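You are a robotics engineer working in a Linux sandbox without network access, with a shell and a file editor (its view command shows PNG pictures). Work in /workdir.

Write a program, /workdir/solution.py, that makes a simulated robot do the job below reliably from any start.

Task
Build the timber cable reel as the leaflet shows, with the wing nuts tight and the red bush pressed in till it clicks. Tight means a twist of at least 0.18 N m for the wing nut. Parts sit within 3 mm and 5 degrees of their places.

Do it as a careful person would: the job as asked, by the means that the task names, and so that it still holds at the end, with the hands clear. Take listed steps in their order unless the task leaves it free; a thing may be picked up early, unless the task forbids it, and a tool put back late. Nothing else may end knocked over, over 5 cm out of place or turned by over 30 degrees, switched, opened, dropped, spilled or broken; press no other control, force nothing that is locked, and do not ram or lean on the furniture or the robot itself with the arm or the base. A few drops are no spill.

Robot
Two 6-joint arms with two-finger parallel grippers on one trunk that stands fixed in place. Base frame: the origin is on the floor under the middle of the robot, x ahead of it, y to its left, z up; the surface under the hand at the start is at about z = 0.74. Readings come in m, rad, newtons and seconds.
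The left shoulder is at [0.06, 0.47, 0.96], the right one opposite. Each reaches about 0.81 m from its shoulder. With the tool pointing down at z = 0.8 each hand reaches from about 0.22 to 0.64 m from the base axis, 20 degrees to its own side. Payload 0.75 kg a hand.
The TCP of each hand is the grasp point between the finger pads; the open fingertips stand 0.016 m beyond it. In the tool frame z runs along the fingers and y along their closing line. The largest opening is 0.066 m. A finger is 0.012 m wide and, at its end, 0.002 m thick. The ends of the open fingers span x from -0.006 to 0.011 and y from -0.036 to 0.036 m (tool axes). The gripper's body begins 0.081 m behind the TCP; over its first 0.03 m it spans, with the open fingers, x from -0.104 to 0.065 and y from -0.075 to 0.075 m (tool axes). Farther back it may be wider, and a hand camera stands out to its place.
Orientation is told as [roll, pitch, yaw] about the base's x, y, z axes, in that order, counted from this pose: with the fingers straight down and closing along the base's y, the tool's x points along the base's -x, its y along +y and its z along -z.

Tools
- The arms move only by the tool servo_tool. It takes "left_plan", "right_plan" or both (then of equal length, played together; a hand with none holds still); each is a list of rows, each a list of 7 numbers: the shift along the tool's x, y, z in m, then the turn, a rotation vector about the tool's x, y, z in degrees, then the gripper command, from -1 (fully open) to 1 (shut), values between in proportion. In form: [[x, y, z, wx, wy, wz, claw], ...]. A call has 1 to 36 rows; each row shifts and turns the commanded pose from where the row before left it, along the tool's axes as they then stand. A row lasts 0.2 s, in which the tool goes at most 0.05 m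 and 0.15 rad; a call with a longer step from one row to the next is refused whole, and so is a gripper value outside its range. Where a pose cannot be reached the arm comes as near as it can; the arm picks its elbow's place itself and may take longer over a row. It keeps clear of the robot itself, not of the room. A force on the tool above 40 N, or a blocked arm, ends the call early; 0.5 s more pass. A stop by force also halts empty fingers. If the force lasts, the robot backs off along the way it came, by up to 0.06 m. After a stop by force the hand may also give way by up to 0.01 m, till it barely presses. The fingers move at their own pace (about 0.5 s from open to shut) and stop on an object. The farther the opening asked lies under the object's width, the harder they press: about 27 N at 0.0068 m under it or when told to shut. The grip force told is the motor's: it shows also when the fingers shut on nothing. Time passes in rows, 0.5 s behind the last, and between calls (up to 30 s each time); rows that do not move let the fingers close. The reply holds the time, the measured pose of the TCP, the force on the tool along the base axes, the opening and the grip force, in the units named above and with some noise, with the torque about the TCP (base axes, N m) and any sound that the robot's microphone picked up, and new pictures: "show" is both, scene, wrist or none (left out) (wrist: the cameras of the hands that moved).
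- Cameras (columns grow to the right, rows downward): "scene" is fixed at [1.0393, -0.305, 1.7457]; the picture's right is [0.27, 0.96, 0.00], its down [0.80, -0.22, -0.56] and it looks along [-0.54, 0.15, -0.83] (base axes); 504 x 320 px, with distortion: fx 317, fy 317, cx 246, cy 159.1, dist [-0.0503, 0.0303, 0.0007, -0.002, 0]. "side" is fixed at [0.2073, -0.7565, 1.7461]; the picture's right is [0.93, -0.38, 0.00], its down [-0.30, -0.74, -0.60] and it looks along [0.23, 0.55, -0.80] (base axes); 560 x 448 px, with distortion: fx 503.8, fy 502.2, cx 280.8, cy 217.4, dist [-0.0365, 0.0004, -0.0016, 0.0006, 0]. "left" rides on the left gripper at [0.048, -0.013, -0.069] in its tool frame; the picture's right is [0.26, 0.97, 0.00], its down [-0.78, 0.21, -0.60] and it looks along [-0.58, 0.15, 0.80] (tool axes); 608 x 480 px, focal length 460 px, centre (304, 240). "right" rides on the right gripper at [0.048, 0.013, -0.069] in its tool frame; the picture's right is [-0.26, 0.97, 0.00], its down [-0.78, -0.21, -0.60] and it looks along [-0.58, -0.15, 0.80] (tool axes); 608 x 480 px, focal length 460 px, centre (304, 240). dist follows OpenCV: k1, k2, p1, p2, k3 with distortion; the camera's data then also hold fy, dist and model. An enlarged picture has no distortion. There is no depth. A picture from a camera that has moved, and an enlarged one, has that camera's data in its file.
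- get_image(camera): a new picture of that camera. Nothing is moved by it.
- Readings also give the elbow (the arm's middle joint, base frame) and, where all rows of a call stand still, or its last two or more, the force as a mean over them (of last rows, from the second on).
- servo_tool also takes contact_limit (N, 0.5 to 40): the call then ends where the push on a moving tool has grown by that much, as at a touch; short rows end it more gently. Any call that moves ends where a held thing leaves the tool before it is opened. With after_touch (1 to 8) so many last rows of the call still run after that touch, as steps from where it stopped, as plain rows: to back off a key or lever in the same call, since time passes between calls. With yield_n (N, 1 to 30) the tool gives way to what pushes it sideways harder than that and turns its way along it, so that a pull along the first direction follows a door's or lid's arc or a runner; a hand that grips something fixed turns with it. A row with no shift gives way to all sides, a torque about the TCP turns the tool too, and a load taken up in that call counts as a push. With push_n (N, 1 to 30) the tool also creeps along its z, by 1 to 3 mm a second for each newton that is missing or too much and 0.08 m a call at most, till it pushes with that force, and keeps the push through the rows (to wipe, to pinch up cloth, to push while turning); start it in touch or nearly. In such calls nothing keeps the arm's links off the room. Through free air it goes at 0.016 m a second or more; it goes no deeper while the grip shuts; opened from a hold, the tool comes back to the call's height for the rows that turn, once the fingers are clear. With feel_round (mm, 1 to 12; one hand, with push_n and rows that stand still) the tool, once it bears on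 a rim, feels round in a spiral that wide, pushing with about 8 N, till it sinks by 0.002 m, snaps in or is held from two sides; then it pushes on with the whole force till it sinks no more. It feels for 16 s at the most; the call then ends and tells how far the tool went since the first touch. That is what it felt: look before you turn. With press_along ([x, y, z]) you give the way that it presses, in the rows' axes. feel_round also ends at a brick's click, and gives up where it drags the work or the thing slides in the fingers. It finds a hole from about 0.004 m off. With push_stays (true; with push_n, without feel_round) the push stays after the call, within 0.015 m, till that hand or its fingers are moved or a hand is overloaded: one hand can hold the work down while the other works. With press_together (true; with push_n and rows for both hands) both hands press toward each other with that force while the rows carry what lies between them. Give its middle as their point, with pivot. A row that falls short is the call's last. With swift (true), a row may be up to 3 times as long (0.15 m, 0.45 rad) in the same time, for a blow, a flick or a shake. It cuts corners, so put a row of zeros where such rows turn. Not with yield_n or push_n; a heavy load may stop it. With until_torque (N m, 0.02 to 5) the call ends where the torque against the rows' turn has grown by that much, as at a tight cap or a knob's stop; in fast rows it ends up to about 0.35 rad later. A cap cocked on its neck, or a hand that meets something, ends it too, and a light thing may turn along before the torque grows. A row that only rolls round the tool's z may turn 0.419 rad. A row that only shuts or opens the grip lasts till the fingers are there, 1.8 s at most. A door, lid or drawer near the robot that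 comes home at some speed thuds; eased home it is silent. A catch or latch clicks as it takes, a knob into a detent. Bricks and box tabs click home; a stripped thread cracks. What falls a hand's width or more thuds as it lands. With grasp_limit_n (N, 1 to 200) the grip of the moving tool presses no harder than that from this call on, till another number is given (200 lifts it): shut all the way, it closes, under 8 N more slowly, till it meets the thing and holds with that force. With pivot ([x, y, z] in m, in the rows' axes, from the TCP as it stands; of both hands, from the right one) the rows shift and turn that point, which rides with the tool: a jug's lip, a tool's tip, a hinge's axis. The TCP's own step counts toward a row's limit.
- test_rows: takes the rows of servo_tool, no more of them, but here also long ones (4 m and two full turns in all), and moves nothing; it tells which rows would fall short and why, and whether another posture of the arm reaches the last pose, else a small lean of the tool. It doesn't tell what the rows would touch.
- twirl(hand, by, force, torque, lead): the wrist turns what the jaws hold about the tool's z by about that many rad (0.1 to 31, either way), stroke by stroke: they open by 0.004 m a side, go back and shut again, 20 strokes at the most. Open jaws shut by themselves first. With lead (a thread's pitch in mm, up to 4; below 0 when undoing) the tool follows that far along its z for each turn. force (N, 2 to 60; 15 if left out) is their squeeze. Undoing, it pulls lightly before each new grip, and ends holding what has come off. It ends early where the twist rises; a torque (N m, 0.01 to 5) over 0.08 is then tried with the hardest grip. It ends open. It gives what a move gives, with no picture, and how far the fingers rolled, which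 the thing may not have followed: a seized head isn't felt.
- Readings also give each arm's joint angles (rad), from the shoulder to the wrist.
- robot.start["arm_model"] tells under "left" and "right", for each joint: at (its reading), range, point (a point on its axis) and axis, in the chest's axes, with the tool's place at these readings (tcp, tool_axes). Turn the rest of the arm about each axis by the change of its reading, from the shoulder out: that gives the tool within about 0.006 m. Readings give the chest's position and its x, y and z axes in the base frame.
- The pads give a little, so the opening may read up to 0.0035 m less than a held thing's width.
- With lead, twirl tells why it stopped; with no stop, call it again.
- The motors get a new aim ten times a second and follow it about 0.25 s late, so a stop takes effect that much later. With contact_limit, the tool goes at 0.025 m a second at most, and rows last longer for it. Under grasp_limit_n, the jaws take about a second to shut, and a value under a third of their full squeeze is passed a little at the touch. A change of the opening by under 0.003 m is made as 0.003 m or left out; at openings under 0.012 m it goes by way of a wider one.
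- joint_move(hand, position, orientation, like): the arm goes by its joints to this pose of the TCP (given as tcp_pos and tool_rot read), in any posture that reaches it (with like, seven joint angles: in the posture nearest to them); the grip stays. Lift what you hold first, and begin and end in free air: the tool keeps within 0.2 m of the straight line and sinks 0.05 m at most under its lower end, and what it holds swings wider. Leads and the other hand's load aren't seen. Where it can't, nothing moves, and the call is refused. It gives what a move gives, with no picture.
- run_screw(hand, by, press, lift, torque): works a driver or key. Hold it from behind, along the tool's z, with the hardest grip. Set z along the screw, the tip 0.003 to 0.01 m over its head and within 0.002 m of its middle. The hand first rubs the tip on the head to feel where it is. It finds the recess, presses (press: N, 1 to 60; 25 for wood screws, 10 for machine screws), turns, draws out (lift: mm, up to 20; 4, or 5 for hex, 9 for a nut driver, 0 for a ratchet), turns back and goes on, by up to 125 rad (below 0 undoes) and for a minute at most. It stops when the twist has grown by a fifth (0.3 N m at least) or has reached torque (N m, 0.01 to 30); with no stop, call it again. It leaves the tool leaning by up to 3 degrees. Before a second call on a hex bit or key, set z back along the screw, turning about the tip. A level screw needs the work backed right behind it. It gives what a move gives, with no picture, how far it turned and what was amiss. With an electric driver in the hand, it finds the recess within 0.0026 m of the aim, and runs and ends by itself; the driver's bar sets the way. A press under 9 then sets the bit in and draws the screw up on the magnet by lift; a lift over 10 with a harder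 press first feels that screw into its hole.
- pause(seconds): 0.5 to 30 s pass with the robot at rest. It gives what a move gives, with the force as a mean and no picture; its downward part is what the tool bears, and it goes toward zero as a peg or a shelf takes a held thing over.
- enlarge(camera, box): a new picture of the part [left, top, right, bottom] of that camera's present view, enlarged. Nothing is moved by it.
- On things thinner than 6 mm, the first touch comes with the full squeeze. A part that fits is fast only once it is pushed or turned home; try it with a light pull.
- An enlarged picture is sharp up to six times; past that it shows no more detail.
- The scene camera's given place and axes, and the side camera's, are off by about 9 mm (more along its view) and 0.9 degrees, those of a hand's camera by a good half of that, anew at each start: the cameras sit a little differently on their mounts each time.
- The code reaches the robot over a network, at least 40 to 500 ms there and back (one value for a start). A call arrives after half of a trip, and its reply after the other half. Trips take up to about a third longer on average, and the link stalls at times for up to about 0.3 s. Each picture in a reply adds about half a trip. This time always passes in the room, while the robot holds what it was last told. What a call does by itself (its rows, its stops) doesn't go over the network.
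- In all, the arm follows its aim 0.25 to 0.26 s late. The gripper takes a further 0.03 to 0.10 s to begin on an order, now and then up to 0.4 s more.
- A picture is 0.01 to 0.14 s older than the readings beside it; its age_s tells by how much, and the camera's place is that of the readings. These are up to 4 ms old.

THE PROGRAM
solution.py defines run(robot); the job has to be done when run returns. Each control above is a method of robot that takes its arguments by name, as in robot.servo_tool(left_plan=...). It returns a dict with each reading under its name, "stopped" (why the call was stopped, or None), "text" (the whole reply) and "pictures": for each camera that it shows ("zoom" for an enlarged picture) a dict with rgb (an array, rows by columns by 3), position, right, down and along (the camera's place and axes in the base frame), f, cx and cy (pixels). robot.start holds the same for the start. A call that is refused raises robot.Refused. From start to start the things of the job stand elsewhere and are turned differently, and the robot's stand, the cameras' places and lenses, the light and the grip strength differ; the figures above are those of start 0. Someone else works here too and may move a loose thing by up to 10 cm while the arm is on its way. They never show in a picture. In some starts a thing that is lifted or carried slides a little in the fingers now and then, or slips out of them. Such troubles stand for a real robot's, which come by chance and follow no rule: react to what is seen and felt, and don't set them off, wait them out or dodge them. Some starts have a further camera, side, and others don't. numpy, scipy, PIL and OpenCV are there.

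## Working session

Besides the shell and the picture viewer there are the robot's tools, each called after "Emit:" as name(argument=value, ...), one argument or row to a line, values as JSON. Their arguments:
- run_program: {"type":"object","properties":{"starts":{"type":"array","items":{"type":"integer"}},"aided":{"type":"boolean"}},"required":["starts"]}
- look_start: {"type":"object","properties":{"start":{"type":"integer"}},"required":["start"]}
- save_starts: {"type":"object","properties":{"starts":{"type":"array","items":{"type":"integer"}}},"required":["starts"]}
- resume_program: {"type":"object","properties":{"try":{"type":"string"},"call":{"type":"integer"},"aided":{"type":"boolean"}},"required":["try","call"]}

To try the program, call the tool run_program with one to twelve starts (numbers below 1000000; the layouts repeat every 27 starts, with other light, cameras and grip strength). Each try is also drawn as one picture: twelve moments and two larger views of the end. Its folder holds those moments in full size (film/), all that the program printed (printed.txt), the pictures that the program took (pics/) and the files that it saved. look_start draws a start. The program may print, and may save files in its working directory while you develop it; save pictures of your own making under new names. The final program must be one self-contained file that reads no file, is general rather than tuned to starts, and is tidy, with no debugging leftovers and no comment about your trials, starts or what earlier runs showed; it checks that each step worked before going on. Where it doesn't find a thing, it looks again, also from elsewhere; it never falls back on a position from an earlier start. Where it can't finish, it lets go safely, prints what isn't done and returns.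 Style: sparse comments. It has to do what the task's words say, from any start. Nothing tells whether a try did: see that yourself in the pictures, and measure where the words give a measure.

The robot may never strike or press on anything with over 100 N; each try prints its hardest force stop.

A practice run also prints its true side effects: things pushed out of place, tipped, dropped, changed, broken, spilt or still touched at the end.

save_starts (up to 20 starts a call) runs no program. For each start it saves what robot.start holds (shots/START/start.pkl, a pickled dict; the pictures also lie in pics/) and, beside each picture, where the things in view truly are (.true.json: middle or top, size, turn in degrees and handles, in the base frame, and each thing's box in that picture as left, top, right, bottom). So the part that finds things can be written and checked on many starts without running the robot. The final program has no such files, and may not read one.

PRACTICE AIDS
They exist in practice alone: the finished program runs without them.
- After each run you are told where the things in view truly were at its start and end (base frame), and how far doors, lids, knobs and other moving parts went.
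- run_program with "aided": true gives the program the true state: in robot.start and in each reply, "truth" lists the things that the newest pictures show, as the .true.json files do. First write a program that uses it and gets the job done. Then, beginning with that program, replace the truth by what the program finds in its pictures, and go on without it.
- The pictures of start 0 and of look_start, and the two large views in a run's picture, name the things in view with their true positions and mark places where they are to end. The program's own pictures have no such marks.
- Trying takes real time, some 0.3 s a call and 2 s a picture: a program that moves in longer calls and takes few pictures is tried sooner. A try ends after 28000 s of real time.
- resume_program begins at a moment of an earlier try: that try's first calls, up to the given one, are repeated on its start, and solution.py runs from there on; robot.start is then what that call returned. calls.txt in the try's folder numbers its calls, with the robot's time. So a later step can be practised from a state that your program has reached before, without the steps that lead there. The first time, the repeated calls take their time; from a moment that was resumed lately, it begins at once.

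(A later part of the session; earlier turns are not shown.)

```bash
cd /workdir; sed -n 1,260p src/i_job.py
```

```text
# ---------------------------------------------------------------- building

SEATS = {TUBE: [flat(0, 0, FLOOR)],
         STAVE: [flat(0, 0, FLOOR, a) @ pose(X * 72.5 * MM) for a in np.arange(22.5, 360, 45) * DEG],
         UPPER: [UPPER_SEAT],
         WASHER: [pose(rod + Z * DECK) for rod in RODS],
         NUT: [pose(rod + Z * (DECK + 4 * MM)) for rod in RODS],
         BUSH: [flat(0, 0, DECK + 8.5 * MM)]}

PATIENCE, SEARCHES = 40, 4
# How far off the aim, in mm, a part is tried after each miss.
ASIDE = np.array([(0, 0), (0, 0), (2, 0), (-1.5, 0), (0, 1), (-2.5, 0), (1.5, 0), (0, -1), (0, 0)]) * MM
FIRST_TURN, WRIST_END, LEAD = 5.0, 2.7, PITCH / (2 * np.pi)


class Job(Site):
    def empty_seats(self, kind):
        return [seat for seat in SEATS[kind]
                if not any(other is kind and norm(at(taken) - at(seat)) < 0.01 for other, taken in self.built)]

    def next_seat(self, kind):
        """The far seats first, so that the last and tightest one is nearest to the arm."""
        def way_round(seat):
            return (bearing(at(self.reel @ seat) - at(self.reel)) - bearing(self.right.base - at(self.reel)) - 0.4) % (2 * np.pi)
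        return min(self.empty_seats(kind), key=way_round)

    def fetch(self, kind, seat, turns, leaning, opening=None, grasps=None):
        """Takes such a part in the right hand, for the seat under one of those turns; None if it is only brought nearer."""
        parts = sorted(self.placed(kind), key=lambda part: norm(part.middle - self.right.base) + 0.1 * len(part.failed))
        if not parts:
            return self.search(kind)
        goals = [(0, self.reel @ seat @ flat(0, 0, 0, turn)) for turn in turns]
        grasps = [grasp for grasp in grasps or kind.grasps if grasp.tilt < leaning]
        use = functools.partial(self.best_move, self.right, grasps=grasps, goals=goals, leaning=leaning, opening=opening)
        for part in parts:
            cost, grasp, goal = use(Room(self.heights(part)), part)
            log('fetch', kind.name, round(cost, 2))
            if cost > 3 + 1.5 * part.hops and self.shift(part, use):
                return None
            if cost < np.inf:
                seat = inv(self.reel) @ goal
                self.pick(self.right, part, grasp)
                return seat
        place = self.rake(parts[0]) if parts[0].doubts == 2 else None
        if place is None:
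            self.doubt(parts[0], 'no hand can move the %s' % kind.name)
        self.find_again(parts[0], place)

    def find_again(self, part, place):
        self.loose.remove(part)
        self.search(part.kind, place)

    def aim(self, seat):
        """The tool's pose that seats the held part, by a look at both the part and the reel."""
        arm = self.right
        view = arm.look()
        held = self.see_held(arm, view)
        return self.sight_reel(view, [held]) @ seat @ inv(arm.held)

    def insert(self, goal, depth, beyond=5 * MM, least=None):
        """Lines the part up over an opening that deep and lowers it in. True if it went home."""
        arm, foot = self.right, at(self.right.held)
        entry = moved(goal, Z * (depth - 1 * MM))
        level = put(entry, foot)[2]
        entered = arm.line_up(entry, foot) < 4 * MM and arm.dip(foot, level - 5 * MM, 8 * MM) < level - 2.5 * MM
        left = arm.press(goal, beyond, 0.005) if entered else depth
        log('  insert', entered, gap(arm.tool @ arm.held, goal @ arm.held) * 1e3)
        self.check_hold(arm)
        if left > (least or 3.5 * MM):
            arm.glide(moved(arm.tool, Z * (depth + 6 * MM - arm.tool[2, 3] + goal[2, 3])), 0.01)
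        return left <= (least or 3.5 * MM)

    def approach(self, seat, offset, aim=None):
        """Takes the held part near its seat and aims from there."""
        arm = self.right
        for last in (False, True):
            self.go(arm, moved(self.reel @ seat @ inv(arm.held), offset), rest=1, show='wrist')
            try:
                return (aim or self.aim)(seat)
            except Moved:
                if last:
                    raise
                self.find_reel()

    def lower_in(self, seat, offset, depth, aim=None, **options):
        arm = self.right
        goal = self.approach(seat, offset, aim)
        for attempt in range(3):
            if attempt:
                arm.glide(moved(goal, offset), 0.015, rest=1, show='wrist')
                goal = (aim or self.aim)(seat)
            aside = goal[:3, :2] @ ASIDE[self.misses % len(ASIDE)] * (1, 1, 0)
            self.misses += 1
            if self.insert(moved(goal, aside), depth, **options):
                self.misses = 0
                return
        raise Trouble('the %s does not go in' % arm.part.kind.name)

    def leave(self, seat, room=6 * MM):
        arm, part = self.right, self.right.part
        self.check_hold(arm)
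        self.let_go(arm, room)
        self.record(part, seat)

    def record(self, part, seat):
        """Counts the part as built, and checks that it sits in its seat."""
        arm = self.right
        self.loose.remove(part)
        self.built.append((part.kind, seat))
        arm.opening = OPENING
        arm.follow([arm.q], rest=2, show='wrist')
        self.confirm(self.built[-1], arm.look())

    def sits(self, view, entry):
        """Whether this picture shows the built part in its seat."""
        kind, seat = entry
        try:
            reel = self.sight_reel(view)
        except Moved:
            return False
        if kind is UPPER:
            return lean_of(reel) < 0.03 and abs(reel[2, 3] - BENCH) < 3.5 * MM
        built, self.built = self.built, [other for other in self.built if other is not entry]
        seen = self.see(view, Part(kind, reel @ seat, kind.rests[0]), 2 * MM, 0.62 if kind is WASHER else 0.5)
        self.built = built
        if seen is None:
            return False
        miss = gap(seen @ pose(kind.middle), reel @ seat @ pose(kind.middle))
        log('  sits', kind.name, miss * 1e3)
        return norm(miss[:2]) < 3 * MM and abs(miss[2]) < 3.5 * MM

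    def confirm(self, entry, view):
        """Checks a built part in that picture, and if need be from other sides."""
        kind, seat = entry
        if self.sits(view, entry):
            return
        self.find_reel()
        for turn in (0, 1.2, -1.2):
            view = self.view_of(self.right, put(self.reel @ seat, kind.middle), 0.22, turn)
            if view and self.sits(view, entry):
                return
        self.built = [other for other in self.built if other is not entry]
        raise Lost(Part(kind, self.reel @ seat, kind.rests[0]), at(self.reel @ seat), 'is not seen in its seat')

    def inspect(self, kinds):
        """Checks that the built parts of those kinds are all still in their seats."""
        self.find_reel()
        view = self.view_of(self.right, at(self.reel) + Z * DECK, 0.26) or self.right.look()
        for entry in list(self.built):
            if entry[0] in kinds:
                self.confirm(entry, view)

    def fit_tube(self, seat):
        seat = self.fetch(TUBE, seat, TURNS, 0.6)
        if seat is not None:
            self.lower_in(seat, Z * 0.03, PLY - FLOOR)
            self.leave(seat)

    def fit_stave(self, seat):
        if len(self.empty_seats(STAVE)) == 1 and self.sweeps < 4:
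            for part, stave in itertools.product(filter(self.too_far, self.loose), self.placed(STAVE)):
                place = self.sweep_in(part, stave)
                if place is not None:
                    self.put_away(self.right if self.right.part else self.left)
                    return self.find_again(part, place)
        seat = self.fetch(STAVE, seat, [0], 0.55, 0.025)
        if seat is not None:
            self.lower_in(seat, Z * 0.022 + (self.reel @ seat)[:3, 0] * 0.014, PLY - FLOOR)
            self.leave(seat, 4 * MM)

    def aim_from_aside(self, seat):
        """Like aim, but the flange hides the reel from its own hand's camera, so the left one looks."""
        arm = self.right
        self.see_held(arm, arm.look())
        view = self.view_of(self.left, at(self.reel) + Z * 0.07, 0.36, lean=0.6, beside=True)
        if view is None:
            return self.reel @ seat @ inv(arm.held)
        held = arm.tool @ arm.held
        fit = Fit([view], UPPER.shape, held, [4 * MM, 4 * MM, 3 * MM, 0.02, 0.02, 0.02], (10, 6, 3, 2))
        reel = self.see_reel(view, [(UPPER.shape, fit.T)])
        log('  aside', round(fit.share, 2), fit.seen, gap(fit.T, held) * 1e3)
        snap('aside', view, [(UPPER.shape, fit.T)])
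        if reel is None:
            raise Moved()
        if fit.share > 0.6:
            self.reel = moved(self.reel, (at(reel @ seat) - at(fit.T) - at(self.reel) + at(held)) * (1, 1, 0))
        return self.reel @ seat @ inv(arm.held)

    def fit_upper(self, seat):
        if all(part.support < BENCH + 0.05 for part in self.placed(UPPER)):
            self.inspect([TUBE, STAVE])
        seat = self.fetch(UPPER, seat, np.arange(4) * np.pi / 2, 0.6)
        if seat is not None:
            depth = ROD_TOP - seat[2, 3]
            self.lower_in(seat, Z * (depth + 0.014), depth, self.aim_from_aside, beyond=10 * MM)
            self.leave(seat)

    def fit_washer(self, seat):
        seat = self.fetch(WASHER, seat, TURNS, 0.2)
        if seat is not None:
            self.lower_in(seat, Z * 0.04, ROD_TOP - DECK, beyond=3 * MM)
            self.leave(seat)

    def start_nut(self, seat):
        """Sets the held nut on its rod and turns it till a light pull no longer lifts it."""
        arm = self.right
        seats = [moved(seat, Z * THREAD) @ flat(0, 0, 0, turn) for turn in TURNS]
        seat = min(seats, key=lambda seat: abs(arm.unchain(self.reel @ seat @ inv(arm.held))[5] + FIRST_TURN / 2))
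        for _ in range(4):
            goal, foot = self.approach(seat, Z * 0.025), at(arm.held)
            arm.line_up(goal, foot)
            height = arm.dip(foot, put(goal, foot)[2] - 2.5 * MM, 0)
            log('  on rod', (height - put(goal, foot)[2]) * 1e3, foot * 1e3)
            arm.roll(FIRST_TURN, 0.3, until_torque=0.2)
            rep('started', arm)
            self.check_hold(arm)
            start, height = arm.q, put(arm.tool, foot)[2]
            arm.follow([arm.dipped(foot, height + 8 * MM)], bearing_on=True)
            rep('pulled', arm)
            if put(arm.tool, foot)[2] < height + 3 * MM:
                arm.follow([start], lead=0)
                return flat(*at(seat)[:2], seat[2, 3] - FIRST_TURN * LEAD, yaw_of(inv(self.reel) @ arm.tool @ arm.held))
            arm.glide(moved(arm.tool, Z * 0.015), 0.01)
        raise Trouble('the wing nut does not take the thread')

    def fit_nut(self, seat):
        if self.fetch(NUT, seat, TURNS, 0.1, grasps=BY_BARREL) is not None:
            nut = self.right.part
            nut.begun, nut.doubts = self.start_nut(seat), 0
            nut.T = self.let_go(self.right)

    def by_wings(self, nut):
        """The tool's pose on the nut's wing tips that leaves the wrist the longest stroke."""
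        poses = [nut.T @ flat(0, 0, 0, turn) @ BY_WINGS.T for turn in (0, np.pi)]
        return min(poses, key=lambda T: (self.right.unchain(T)[5] + WRIST_END) % (2 * np.pi))

    def wind(self, nut):
        """Runs a started nut down by its wing tips, stroke by stroke, till it is tight."""
        arm, drags, twist = self.right, [0.06], 0.0
        seat = min(SEATS[NUT], key=lambda seat: norm(at(seat) - at(nut.begun)))
        nut.T, arm.opening = self.reel @ nut.begun, BY_WINGS.opening
        self.go(arm, self.by_wings(nut) @ BACK, rest=1, show='wrist')
        view = arm.look()
        nut.T = self.sight_reel(view) @ nut.begun
        for stroke in range(24):
            seen = self.see(view, nut, 4 * MM)
            if seen is None:
                self.doubt(nut, 'the wing nut is not seen on its rod')
            nut.T = nut.seated(seen, BENCH + max(nut.begun[2, 3], seat[2, 3]))
            goal = min((nut.T @ flat(0, 0, 0, turn) @ BY_WINGS.T for turn in (0, np.pi)), key=lambda T: norm(gap(T, arm.tool)))
            if not stroke:
                arm.glide(goal, 0.015)
            arm.settle(goal, within=1.3 * MM, upright=1.8 * MM, tries=4)
            arm.grip(0)
            rep('shut', arm)
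            start, tight = arm.q[5], False
            if abs(arm.width - BY_WINGS.width + 1.5 * MM) < 2 * MM:
                if twist < 0.07 and arm.roll(WRIST_END - start, 0.2, until_torque=0.15):
```

```bash
cd /workdir; sed -n 260,510p src/i_job.py; cat src/z_run.py
```

```text
                if twist < 0.07 and arm.roll(WRIST_END - start, 0.2, until_torque=0.15):
                    twist = arm.twist - np.median(drags)
                    drags.append(arm.twist)
                else:
                    twist = self.tighten(np.median(drags))
                    tight = twist > 0.21
                rep('turned %.1f' % ((nut.begun[2, 3] - seat[2, 3]) * 1e3), arm)
            nut.T = nut.T @ flat(0, 0, (start - arm.q[5]) * LEAD, start - arm.q[5])
            nut.begun = flat(*at(seat)[:2], nut.T[2, 3] - BENCH, yaw_of(inv(self.reel) @ nut.T))
            slipped = arm.width < BY_WINGS.width - 6 * MM
            arm.grip(BY_WINGS.opening)
            if tight:
                print('A wing nut is tight at %.2f N m.' % twist)
                arm.glide(arm.raised(arm.tool @ BACK, 0), 0.015)
                return self.record(nut, flat(*at(seat), yaw_of(nut.begun)))
            if slipped:
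                raise Moved()
            arm.roll(arm.unchain(self.by_wings(nut))[5] - arm.bend(arm.q)[5] - arm.q[5], show='wrist')
            view = arm.look()
        raise Trouble('the wing nut does not come tight')

    def tighten(self, drag):
        """Turns on in small steps, till finger-tight or the fingers slip; gives the twist reached beyond the drag."""
        arm, twists = self.right, [0.0] * 3
        width, best = arm.width, 0.0
        while len(twists) < 15 and arm.q[5] < WRIST_END + 0.1 and arm.width > width - 0.5 * MM and best < 0.275:
            arm.roll(0.04)
            twists.append(arm.twist - drag)
            best = max(best, np.mean(twists[-3:]))
        log('  tighten', drag, np.array(twists[3:]) * 100, best)
        return best

    def fit_bush(self, seat):
        seat = self.fetch(BUSH, seat, TURNS, 0.3)
        if seat is not None:
            bush, self.right.clicked = self.right.part, False
            self.lower_in(seat, Z * 0.035, SPIGOT, beyond=2 * MM, least=4.5 * MM)
            self.check_hold(self.right)
            bush.begun, bush.doubts = seat, 0
            bush.T = self.let_go(self.right)

    def press_home(self, bush):
        """Presses on the bush's collar with the fingertips, harder and harder till it clicks."""
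        arm, room = self.right, Room(self.heights(bush))
        if not arm.clicked:
            bush.T, arm.opening = self.reel @ bush.begun, ON_COLLAR[0].opening
            grasp = min(ON_COLLAR, key=lambda grasp: self.access(arm, room, bush.T @ grasp.T, grasp.opening))
            self.go(arm, bush.T @ grasp.T @ BACK, rest=1, show='wrist')
            view = arm.look()
            bush.T = self.sight_reel(view) @ bush.begun
            seen = self.see(view, bush, 4 * MM)
            if seen is None or norm((at(seen) - at(bush.T))[:2]) > 4 * MM:
                self.doubt(bush, 'the bush is not seen in the hub')
            goal = bush.T @ grasp.T
            arm.line_up(moved(goal, Z * 4 * MM), np.array([PAD, 0, TIP]))
            q = arm.solve(goal, -0.06)
            for beyond in np.arange(0, 39, 6) * MM:
                going = arm.follow([arm.borne_down(q, beyond)], rest=2, bearing_on=True)
                rep('press %d' % (beyond * 1e3), arm)
                if arm.clicked or not going or arm.tool[2, 3] < goal[2, 3] - 5 * MM:
                    break
            arm.follow([arm.q], lead=0)
            arm.glide(goal @ BACK, 0.015)
            if not arm.clicked:
                raise Trouble('the bush does not click')
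        self.record(bush, bush.begun)

    def doubt(self, part, why):
        """Takes the part for lost, so that it is looked for anew, once that has happened a few times."""
        part.doubts += 1
        raise Lost(part, part.middle) if part.doubts > 2 else Trouble(why)

    def search(self, kind, place=None):
        """Looks for missing parts of that kind, lying in any way: first near that place, then all over."""
        tried = []
        if place is not None:
            arm = min(self.arms, key=lambda arm: norm(place - arm.base))
            target = np.r_[place[:2], BENCH + self.heights()[cell_of(place)] / 2]
            if any(self.look_for(kind, tried, arm, target, turn) for turn in (0, 0.9)):
                return
            for support in self.supports(kind, place, 0.04)[::-2]:
                self.enter(self.look_closer(kind, np.r_[place[:2], support], 0.05))
                if not self.missing(kind):
                    return
        looks = [(arm, target, turn) for turn in (0, 0.9, -0.9) for arm in self.arms for target in self.lookouts(arm)]
        for look in looks if place is None else sorted(looks, key=lambda look: norm(look[1] - place) + abs(look[2])):
            if self.look_for(kind, tried, *look):
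                return
        self.searches += 1
        if not self.placed(kind):
            raise Trouble('a %s cannot be found' % kind.name)

    def try_view(self, arm, target, distance, turn):
        with contextlib.suppress(Trouble):
            return self.view_of(arm, target, distance, turn)

    def look_for(self, kind, tried, arm, target, turn):
        """Follows up what a picture from afar hints at. True once no part of that kind is missing."""
        levels = BENCH + np.array([0, FLOOR, PLY] + [DECK] * self.decked + [SEATS[kind][0][2, 3]] * (kind is UPPER))
        view = self.try_view(arm, target, 0.38, turn)
        for part in find_parts([view], kind, kind.rests, levels, None, self.things()) if view else []:
            before, supports = sum(norm(part.middle - middle) < 0.02 for middle in tried), self.supports(kind, part.middle)
            if self.missing(kind) and self.is_new(part) and before < 2 and len(supports):
                tried.append(part.middle)
                place = np.r_[part.middle[:2], supports[np.abs(supports - part.support).argmin()]]
                self.enter(self.look_closer(kind, place, 0.025, 0.6 - 1.2 * before))
        return not self.missing(kind)

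    def supports(self, kind, place, reach=0.012):
        """The levels on which such a part may lie at that place."""
        discs = [(self.reel, DECK if self.decked else PLY)] + [(other.T, PLY) for other in self.placed(UPPER)]
        heights = np.maximum(self.ground, paint([(Shape(1).bulk(cylinder(RIM_RADIUS, 0, top)), T) for T, top in discs]))
        levels = set(np.round(heights[self.top & (distance_to(place) < reach)] / (2 * MM)) * 2)
        levels |= {RACK_FLOOR / MM} if RACK_TOP / MM in levels else set()
        levels |= {seat[2, 3] / MM for seat in self.seats_near(kind, place, 0.025)}
        return BENCH + np.array(sorted(levels)) * MM

    def seats_near(self, kind, place, reach):
        return [seat for seat in self.empty_seats(kind) if norm((at(self.reel @ seat) - place)[:2]) < reach]

    def look_closer(self, kind, place, reach, turn=0.6):
        """The part, if any, that pictures from close by show within reach of that place."""
        middle, distance = place + Z * kind.radius / 2, 0.14 + kind.radius + reach
        arms = sorted(self.arms, key=lambda arm: norm(place - arm.base))
        views = filter(None, (self.try_view(arm, middle, distance, way) for arm in arms for way in (turn, -turn)))
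        view, span = next(views, None), kind.radius + reach + 0.01
        if view is None:
            return []
        found = find_parts([view], kind, kind.rests, self.supports(kind, place), (place[:2] - span, place[:2] + span), self.things())
        log('  closer', kind.name, place * 1e3, self.supports(kind, place) * 1e3, [(round(p.score, 2), p.middle * 1e3) for p in found])
        found = [part for part in found if self.is_new(part) and norm((part.middle - place)[:2]) < reach
                 and (np.abs(self.supports(kind, part.middle) - part.support) < 3 * MM).any()]
        if not found or found[0].score < 0.55:
            both = [view] + list(itertools.islice(views, 1))
            found = [part for part in find_tumbled(both, kind, place, reach, self.things()) if self.is_new(part)] + found
            log('  tumbled', [(round(p.score, 2), p.middle * 1e3, round(lean_of(p.T) / DEG)) for p in found[:2]])
        snap('closer', view, [(kind.shape, p.T) for p in found[:1]])
        for part in found:
            # What stands on a rod or has clicked home is not to be pulled at.
            if part.rest is kind.rests[0] and (kind is NUT or kind is BUSH and self.right.clicked):
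                for seat in self.seats_near(kind, part.middle, 0.012):
                    part.begun = flat(*at(seat), yaw_of(inv(self.reel) @ part.T))
        return found[:1]

    def step(self):
        """Does the next piece of the job. False once nothing is left."""
        if self.top is None:
            self.survey()
            return True
        if not self.built and norm((at(self.reel) - self.right.base)[:2]) > WITHIN_REACH:
            self.bring_near()
            return True
        for part in self.loose:
            if part.begun is not None:
                (self.wind if part.kind is NUT else self.press_home)(part)
                return True
        steps = self.fit_tube, self.fit_stave, self.fit_upper, self.fit_washer, self.fit_nut, self.fit_bush
        for kind, fit in zip(KINDS, steps):
            if self.empty_seats(kind):
                if kind not in (TUBE, UPPER, NUT) or not self.free_hemmed_in():
                    fit(self.next_seat(kind))
                return True
        self.inspect([UPPER, NUT, BUSH])
        return False

    def put_away(self, arm):
        """Sets down what the hand holds at a free place, at another after each failure, and at last where it is."""
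        part, room = arm.part, Room(self.heights(arm.part))
        arm.fumbles += 1
        if arm.fumbles > 5:
            self.lower_here(arm)
            raise Lost(part, part.middle)
        spots = self.spots(part, {arm}, on_deck=False)[2 * (arm.fumbles - 1):]
        goals = [(cost + (rest is not part.kind.rests[0]), goal, rest)
                 for rest in part.rests() for cost, goal in placings(spots, rest)]
        goals = [(cost + self.access(arm, room, self.resting(arm, room, goal), arm.grasp.opening), goal, rest)
                 for cost, goal, rest in goals]
        cost, goal, rest = min(goals, key=first, default=[np.inf] * 3)
        if cost == np.inf:
            raise Trouble('there is no room to set the %s down' % part.kind.name)
        self.set_down(arm, goal, rest)

    def lower_here(self, arm):
        """Lowers the held part onto whatever lies under it and lets go."""
        part = arm.part
        cargo = put(arm.tool @ arm.held, part.kind.skin)
        with contextlib.suppress(Trouble):
            arm.touch_down(moved(arm.tool, -Z * max(Room(self.heights(part)).over(cargo, 2), 0)), 0.01)
        part.T = arm.tool @ arm.held
        self.let_go(arm)

    def withdraw(self, arm):
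        """Opens an empty hand and draws it back, if it is among things."""
        if arm.part is None and Room(self.heights()).over(np.vstack(hand_at(arm.tool, arm.width)), 10) < 0.02:
            arm.grip(min(max(arm.width + 0.012, arm.opening), OPENING))
            with contextlib.suppress(Trouble):
                arm.glide(arm.raised(arm.tool @ BACK, 0), 0.015)

    def recover(self, trouble):
        """Gets the hands clear and finds out how things stand."""
        for arm in self.arms:
            self.withdraw(arm)
        if isinstance(trouble, Lost) and trouble.part in self.loose:
            self.loose.remove(trouble.part)
        try:
            if isinstance(trouble, Moved):
                self.find_reel()
        finally:
            for arm in self.arms:
                if arm.part is not None:
                    self.put_away(arm)
        if isinstance(trouble, Lost):
            self.search(trouble.part.kind, trouble.place)
        if self.misses and not self.decked:
            self.inspect([TUBE, STAVE])

    def work(self):
        """Goes on till the reel is built, or till many steps in a row have brought it no further."""
        trouble, most, idle = None, 0, 0
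        while idle < PATIENCE and self.searches < SEARCHES:
            try:
                if trouble:
                    self.recover(trouble)
                    trouble = None
                if not self.step():
                    return None
            except Exception as error:
                log('TROUBLE', repr(error), '' if isinstance(error, Trouble) else 'BUG ' + __import__('traceback').format_exc())
                print('Setback: %s.' % error)
                trouble = error
            most, idle = max(most, len(self.built)), (idle + 1) * (len(self.built) <= most)
        return trouble or Trouble('no step brings the job any further')

    def finish(self):
        """Lets go of anything held and takes the hands clear."""
        for arm, action in itertools.product(self.arms, (self.put_away, self.lower_here)):
            if arm.part is not None:
                    action(arm)
        for action, arm in itertools.product((self.withdraw, self.park), self.arms):
                action(arm)

    def undone(self):
        left = [(len(self.empty_seats(kind)), kind.name) for kind in KINDS]
        return ', '.join('%d x %s' % pair for pair in left if pair[0]) or 'the last check'


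def run(robot):
    job = Job(robot)
    trouble = job.work()
    job.finish()
    print('Not done: %s (%s).' % (job.undone(), trouble) if trouble else 'The reel is built.')
```

```bash
cd /workdir; grep -n -E 'TROUBLE|^shift|^pick|^set|^fetch|rake|sweep' runs/039_start325/dbg.txt | tail -70; sed -n 150,162p src/h_survey.py
```

```text
250:267 634 sweep left [663.3  53.1 747.9] 0.35 [-20.7  77.3   0. ] -0.5 30 0.0162
438:441 973 TROUBLE Lost('the wing nut was lost from sight') 
455:453 1020 TROUBLE Trouble('the left hand does not reach there') 
673:753 1629 TROUBLE Trouble('no hand can move the wing nut') 
677:753 1629 TROUBLE Trouble('no hand can move the wing nut') 
681:753 1629 rake left wing nut [633.5 154.5 765. ] [ 0.4 -0.3 -0.9] [-35.   60.6   0. ] -1.25
685:761 1652     raked p [599.1 215.4 765.2] q6 -0.827 w 65.5 F [2.8, -2.5, 0.2] Tz 0.01 None  sl [  1.2 -45.3   4.4  -3.3 -12.7  -4.4] 
698:772 1681 TROUBLE Trouble('the fingers missed the wing nut') 
705:776 1692 TROUBLE Trouble('the left hand cannot go straight there') 
714:780 1702 TROUBLE Trouble('the fingers missed the wing nut') 
726:790 1729 TROUBLE Trouble('the wing nut has turned in the fingers') 
727:790 1729 TROUBLE Trouble('there is no room to set the wing nut down') 
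728:790 1729 TROUBLE Trouble('there is no room to set the wing nut down') 
729:790 1729 TROUBLE Trouble('there is no room to set the wing nut down') 
730:790 1729 TROUBLE Trouble('there is no room to set the wing nut down') 
731:790 1729 TROUBLE Trouble('there is no room to set the wing nut down') 
732:792 1734 TROUBLE Lost('the wing nut was lost from sight') 
        places, handover = CELLS[::3, ::3][handover[::3, ::3] < 4], handover[::3, ::3][handover[::3, ::3] < 4]
        choices = []
        for span, turn in itertools.product(np.arange(0.42, 0.475, 0.01), np.arange(-0.5, 0.5, 0.015)):
            target = self.right.base * (1, 1, 0) + span * heading(bearing(here - self.right.base) + turn) + Z * BENCH
            path = here + np.linspace(0, 1, 30)[:, None] * (target - here)
            room = clear[cell_of(path)]
            if inside[cell_of(target)] > 0.1 and room.min() > min(room[0] - 3 * MM, 0.128):
                blockers = sum(np.linalg.norm(path - part.middle, axis=1).min() < 0.165 for part in small if part.kind is not STAVE)
                passing = np.min(handover[np.linalg.norm(places - target[:2], axis=1) > 0.175], initial=4)
                cost = (3 * norm(target - here) + 0.3 * blockers + passing + 15 * max(span - 0.455, 0)
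                        + 30 * max(0.145 - room[-1], 0) + 30 * max(0.125 - inside[cell_of(target)], 0))
                choices.append((cost, target))
        if not choices:
```

```bash
cd /workdir; python3 - <<'E'
import cv2,numpy as np,glob,os
ims=[]
for s in (320,324):
    fs=sorted(glob.glob('runs/039_start%d/pics/*_right.png'%s),key=lambda f:int(os.path.basename(f).split('_')[0]))
    ims.append(np.hstack([cv2.resize(cv2.imread(f),(456,360)) for f in fs[-4:]]))
cv2.imwrite('v/b.png',np.vstack(ims))
E
```

```text
(no output)
```

View /workdir/v/b.png

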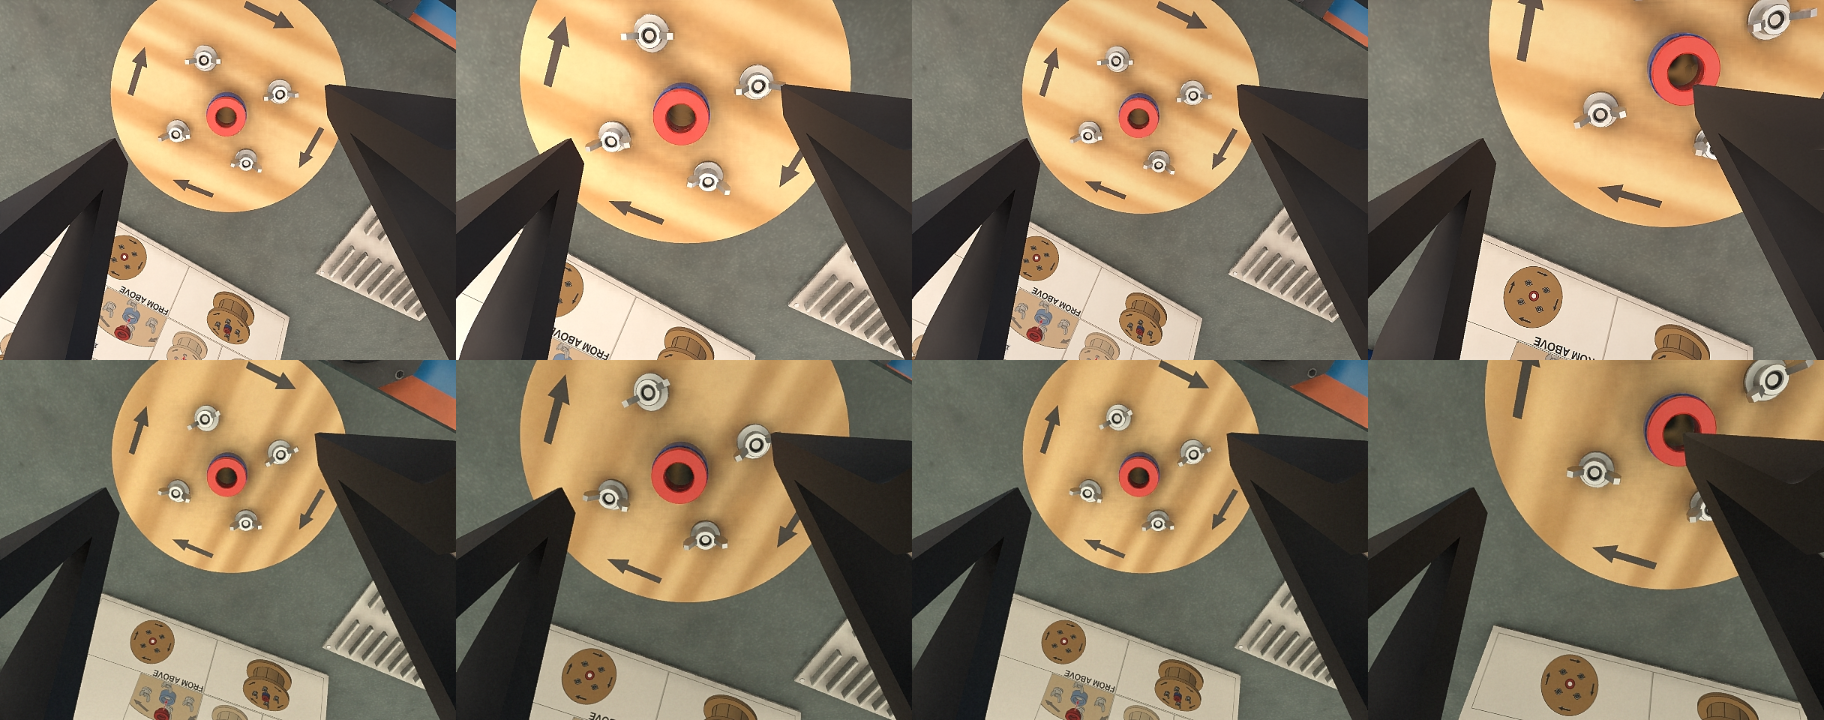

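```bash
cd /workdir; sed -n '243,262p;428,470p;668,760p' runs/039_start325/dbg.txt | cut -c1-220
```

```text
261 626   settle 0 [ 0.5  0.  -0.  -1.6 -1.  -1.3] 5.6
263 628   dip 4.0 -0.7
264 630   insert True [ 0.1  0.1  0.   1.6  0.2 -2.8]
267 634   reel 0.98 106 [ 0.1 -0.2 -0.6  1.   1.2 -2.6]
267 634   see stave 0.86 99 [ 0.2 -0.1 -2.5 -0.5  2.8 -0.8]
267 634   sits stave [ 0.6  0.1 -0.6 -0.5  2.8 -0.8]
267 634 === step 8 cpu 59 pics 77
267 634 sweep left [663.3  53.1 747.9] 0.35 [-20.7  77.3   0. ] -0.5 30 0.0162
267 634 pick left stave [527.6 205.3 746. ] tilt 30 q [-0.6  0.5  1.7  0.6  0.6  2.1]
269 647   see stave 0.86 118 [-0.1  0.1  2.   2.2  1.   0.7]
270 648   settle 0 [-0.3 -0.6  1.7 -3.9 -4.7 -0.2] -1.7
272 650   settle 1 [-0.8  0.4  1.5  7.5  3.4 -3.7] -1.5
273 652   grip 15.1 28.0 [ 0.8 -0.4 -1.5 -7.5 -3.4  3.7] False 25
275 656   held [0.84, 0.81] 163 [  0.3   0.8  -0.7 -11.2  -0.4  -5. ]
277 659   settle 1 [-2.  -0.3 -0.6  0.4  4.5 -4.3] 0.5
278 662     swept p [627.7 158.  834.7] q6 -0.834 w 66.0 F [2.7, -1.1, -0.4] Tz -0.03 None  sl [  2.  -41.6  -1.4  -0.8  -5.6   4. ] 
279 664 set left [448. 368. 740.] q [-0.2  0.7  1.3 -0.   1.6  0. ]
280 670   held [0.74, 0.78] 162 [ 0.2 -0.3 -0.3 14.2  1.7  5.8]
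282 673   settle 1 [ 1.5 -0.3 -0.  -1.5 -4.6  1.5] 4.7
284 675   touch 5.5 [-0.7 -0.4  0.9  3.3  4.6  0.5] [7.6, -2.5, 14.0]
435 955   insert True [-0.1 -0.3 -0.8  3.2  3.9  0.3]
438 960   reel 0.89 252 [-0.   0.2 -0.7  2.8  4.5  0.4]
438 960   see washer 0.89 70 [ 0.9  0.6 -1.6  0.   1.   0. ]
438 960   sits washer [ 0.6  0.2 -0.4  0.   1.   0. ]
438 960 === step 14 cpu 80 pics 113
438 960 fetch wing nut inf
438 960 shift wing nut [('left', 2.24), ('left', 5.19)]
438 960 pick left wing nut [271.9 330.8 748. ] tilt 75 q [-0.3  0.3  2.4 -0.5  0.5 -0.8]
440 972   see wing nut 0.04 115 [-10.3  -2.2   0.1 202.5 283.4  26.2]
441 973   see wing nut 0.05 20 [-25.9 -24.5   5.1  -0.   -2.6 -94.7]
441 973 TROUBLE Lost('the wing nut was lost from sight') 
444 989   closer wing nut [358.3 384.7 740. ] [740.] [(0.35, array([365.6, 389. , 748. ]))]
445 992   tumbled [(np.float64(0.92), array([366.8, 389.9, 748. ]), 90), (np.float64(0.91), array([365.8, 389.2, 748.6]), 118)]
445 992   found wing nut 0.92 [366.8 389.9 748. ] 90 True
445 992 === step 14 cpu 95 pics 119
445 992 fetch wing nut inf
445 992 shift wing nut []
445 992 fetch wing nut inf
445 992 shift wing nut [('left', 2.23), ('left', 5.12)]
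445 992 pick left wing nut [376.9 310.7 748. ] tilt 75 q [-0.2  0.4  2.2 -0.5  0.6 -1.3]
446 1004   see wing nut 0.88 114 [  0.5  -0.4   2.2 -10.1  69.6  -2.4]
447 1006   settle 0 [-1.3  0.1  0.2  0.4  3.7  2.4] -0.2
448 1007   settle 0 [-0.   0.1 -0.  -1.9 -3.2  1.7] 5.9
449 1008   touch 2.0 [ 1.8 -0.1  0.7 -0.9 -7.7 -1.3] [-2.7, 1.7, 12.6]
450 1009   grip 32.5 27.8 [ 1.8 -0.1  0.7 -0.9 -7.7 -1.3] True 15
451 1011 set left [318.  -42.  857.2] q [-0.8  1.1  0.6 -0.9  1.7  1.8]
453 1020   held [0.77, 0.79] 105 [  0.5   0.2   0.3 -49.5   0.2  21.1]
453 1020 TROUBLE Trouble('the left hand does not reach there') 
453 1020 set left [469.5 432.  748. ] q [-0.   0.8  1.5 -0.1  1.1 -0. ]
454 1027   held [0.8, 0.85] 107 [ -0.    0.   -0.2 -15.5  -0.1  13.1]
455 1029   settle 0 [ 0.5  1.3 -0.   5.1  3.1  4.5] 2.4
456 1030   touch 2.0 [ 0.4 -1.3  1.  -4.3 -8.5 -4.8] [0.0, 0.2, 11.4]
458 1033 === step 14 cpu 101 pics 122
458 1033 fetch wing nut inf
458 1033 shift wing nut []
458 1033 fetch wing nut inf
458 1033 shift wing nut [('left', 2.2), ('left', 5.06)]
458 1033 pick left wing nut [456.7 281.7 748. ] tilt 75 q [-0.3  0.8  1.4 -0.2  1.1 -0.6]
459 1038   see wing nut 0.95 119 [ -0.1   0.6   2.1  25.7  21.9 -30.8]
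462 1042   settle 2 [-1.2  0.9 -0.2  3.1  2.7  1.6] 0.3
463 1043   settle 0 [-0.1  0.5 -0.   0.9  1.8  3.5] 7.6
464 1044   touch 2.0 [ 0.4 -1.3  0.8 -6.  -3.7 -2.8] [-5.1, 1.6, 9.1]
465 1045   grip 32.5 27.8 [ 0.4 -1.3  0.8 -6.  -3.7 -2.8] True 16
753 1629   see wing nut 0.82 133 [  0.    0.4   0.2   1.4  -1.3 -21.8]
753 1629   sits wing nut [ -0.    0.4   0.1   1.4  -1.3 -21.8]
753 1629 === step 17 cpu 125 pics 172
753 1629 fetch wing nut inf
753 1629 shift wing nut []
753 1629 TROUBLE Trouble('no hand can move the wing nut') 
753 1629 === step 17 cpu 126 pics 172
753 1629 fetch wing nut inf
753 1629 shift wing nut []
753 1629 TROUBLE Trouble('no hand can move the wing nut') 
753 1629 === step 17 cpu 126 pics 172
753 1629 fetch wing nut inf
753 1629 shift wing nut []
753 1629 rake left wing nut [633.5 154.5 765. ] [ 0.4 -0.3 -0.9] [-35.   60.6   0. ] -1.25
755 1643   see wing nut 0.9 127 [-1.   0.4  1.1 -5.  10.9  0.7]
758 1647   settle 1 [-1.4 -0.1 -0.   7.   4.8  0.5] 10.1
760 1648   touch 5.5 [  4.7  -1.1   9.6 -15.2 -17.5  -1.5] [-3.1, 3.4, 19.3]
761 1652     raked p [599.1 215.4 765.2] q6 -0.827 w 65.5 F [2.8, -2.5, 0.2] Tz 0.01 None  sl [  1.2 -45.3   4.4  -3.3 -12.7  -4.4] 
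764 1661   closer wing nut [635.6 147.9 740. ] [740.] [(0.35, array([636.4, 145.9, 748. ]))]
765 1665   tumbled [(np.float64(0.89), array([636.2, 145.8, 749.8]), 90), (np.float64(0.88), array([638.8, 146.3, 748. ]), 90)]
765 1665   found wing nut 0.89 [636.2 145.8 749.8] 90 True
765 1665 === step 17 cpu 135 pics 176
765 1665 fetch wing nut inf
765 1665 shift wing nut [('left', 6.95)]
765 1665 pick left wing nut [632.9 155.8 749.8] tilt 135 q [-0.3  1.1  0.9 -0.9  0.8  1.5]
766 1674   see wing nut 0.9 138 [   2.     1.8   -1.7   98.6 -334.3   -8.8]
768 1676   settle 1 [0.5 1.  0.9 3.1 2.2 3. ] -0.9
769 1678   settle 0 [-0.9 -0.7 -0.  -3.7 -2.2 -3.2] 7.4
771 1680   touch 5.5 [ 2.6 -0.4  2.6 -4.6  2.8 14.1] [-12.0, 3.7, 10.2]
772 1681   grip 0.0 22.2 [ 2.6 -0.4  2.6 -4.6  2.8 14.1] True 22
772 1681 TROUBLE Trouble('the fingers missed the wing nut') 
774 1684 === step 17 cpu 139 pics 177
774 1684 fetch wing nut inf
774 1684 shift wing nut [('left', 7.47)]
774 1684 pick left wing nut [634.4 158.8 749.8] tilt 117 q [-0.4  1.1  0.9 -0.3  0.7  0.5]
775 1690   see wing nut 0.29 120 [   9.9   -0.4    4.8  541.    94.8 -177.9]
776 1692   see wing nut 0.72 109 [  15.1  -20.8    2.6  470.8  240.8 -411.9]
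776 1692 TROUBLE Trouble('the left hand cannot go straight there') 
776 1692 === step 17 cpu 143 pics 179
776 1692 fetch wing nut inf
776 1692 shift wing nut [('left', 7.52)]
776 1692 pick left wing nut [647.1 141.3 749.8] tilt 90 q [-0.6  1.1  0.8  0.3  0.8 -0.6]
777 1698   see wing nut 0.86 131 [  1.7  -4.3   3.5 489.9 -74.3 -44.6]
778 1700   settle 0 [-0.5 -0.7 -0.6  3.7 -2.2 -1.8] 0.6
779 1700   settle 0 [-0.4 -0.7 -0.7 -4.  -0.9 -3.3] 0.8
780 1702   grip 0.0 22.1 [0.4 0.6 0.8 4.  0.9 3.3] False 11
780 1702 TROUBLE Trouble('the fingers missed the wing nut') 
782 1705 === step 17 cpu 147 pics 180
782 1705 fetch wing nut inf
782 1705 shift wing nut [('left', 7.82)]
782 1705 pick left wing nut [646.7 138.6 749.8] tilt 90 q [-0.6  1.1  0.8  0.3  0.7  2.5]
783 1714   see wing nut 0.42 109 [  9.3   4.3   3.3 -10.3 -88.1  94.9]
784 1716   see wing nut 0.81 137 [ 10.3   4.1  -0.1  35.9 348.5 113.4]
786 1718   settle 1 [ 0.4  0.7 -0.7  6.4  7.1  5.2] 0.7
787 1719   settle 0 [-0.9 -0.3  1.  -0.1  0.4  3.7] -1.0
788 1720   grip 9.4 28.4 [ 0.9  0.3 -1.   0.1 -0.4 -3.7] False 11
789 1722 set left [296.6 122.6 756. ] q None
790 1729   held [1.0, 1.0] 38 [-0.2  0.1 -0.3 -0.2 -0.  -0.1]
790 1729 TROUBLE Trouble('the wing nut has turned in the fingers') 
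790 1729 TROUBLE Trouble('there is no room to set the wing nut down') 
790 1729 TROUBLE Trouble('there is no room to set the wing nut down') 
790 1729 TROUBLE Trouble('there is no room to set the wing nut down') 
790 1729 TROUBLE Trouble('there is no room to set the wing nut down') 
790 1729 TROUBLE Trouble('there is no room to set the wing nut down') 
792 1734 TROUBLE Lost('the wing nut was lost from sight') 
796 1745   closer wing nut [303.8 131.1 748. ] [748.] [(0.54, array([303.8, 130.8, 756. ]))]
797 1749   tumbled [(np.float64(0.83), array([304.3, 131.2, 756.8]), 90), (np.float64(0.83), array([304.3, 131.2, 757. ]), 90)]
797 1749   found wing nut 0.83 [304.3 131.2 756.8] 90 True
797 1749 === step 17 cpu 166 pics 186
797 1749 fetch wing nut inf
797 1749 shift wing nut [('right', 3.93), ('left', 2.28), ('left', 4.88)]
797 1749 pick left wing nut [296.9 123.8 756.8] tilt 75 q [-0.8  0.6  1.8 -0.4  0.8 -1.3]
798 1766   see wing nut 0.86 116 [   0.3   -1.     0.1 -248.2 -254.5    4.7]
800 1768   settle 1 [ 0.2 -0.7  1.8 -5.  -0.7 -2.7] -1.8
801 1769   settle 0 [ 0.2  0.7 -0.  -2.1 -4.3  2.5] 6.2
802 1770   touch 2.0 [ 0.5 -1.5  1.  -2.7  1.9 -1.1] [-4.8, 5.4, 9.7]
803 1772   grip 32.5 27.7 [ 0.5 -1.5  1.  -2.7  1.9 -1.1] True 12
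804 1773 set left [322.  -66.  857.2] q [-1.3  0.7  1.4  1.1  0.8 -1.6]
805 1778   held [0.77, 0.85] 105 [  0.1   0.1   0.1 -25.5   0.3   9.9]
806 1780   settle 0 [-1.8  0.6 -0.  -6.3  3.3 -0.4] 6.8
808 1781   touch 5.5 [ 2.4 -0.9 -0.4 12.9 -9.4 -2.8] [-1.8, 10.8, 6.2]
810 1784 === step 17 cpu 172 pics 188
810 1784 fetch wing nut 0.24
810 1784 pick right wing nut [328.3 -68.9 854. ] tilt 0 q [ 1.   0.5  1.4  0.1  1.1 -0.1]
813 1797   see wing nut 0.73 140 [ -4.9   1.9   0.1  -1.5   2.  -29.6]
814 1799   settle 0 [ 0.3  1.6  0.6  5.4 -5.2 -1. ] -0.6
815 1800   settle 0 [ 0.3 -0.7 -0.   3.6  3.1 -0.3] 5.6
817 1802   touch 5.5 [-0.5  0.8 -0.2 -6.7 -1.3  2. ] [-3.1, -5.3, 6.7]
818 1803   grip 14.8 27.9 [-0.5  0.8 -0.2 -6.7 -1.3  2. ] True 24
820 1810   held [0.85, 0.85] 98 [-0.1  0.1  0.2  0.3  0.1 -9.1]
820 1810   reel 0.83 49 [ 0.8 -0.3 -0.9  3.   5.  -5.6]
824 1814   settle 3 [ 0.2 -0.7 -0.  -6.   6.2  1.8] 4.0
825 1815   dip 0.0 2.8
```

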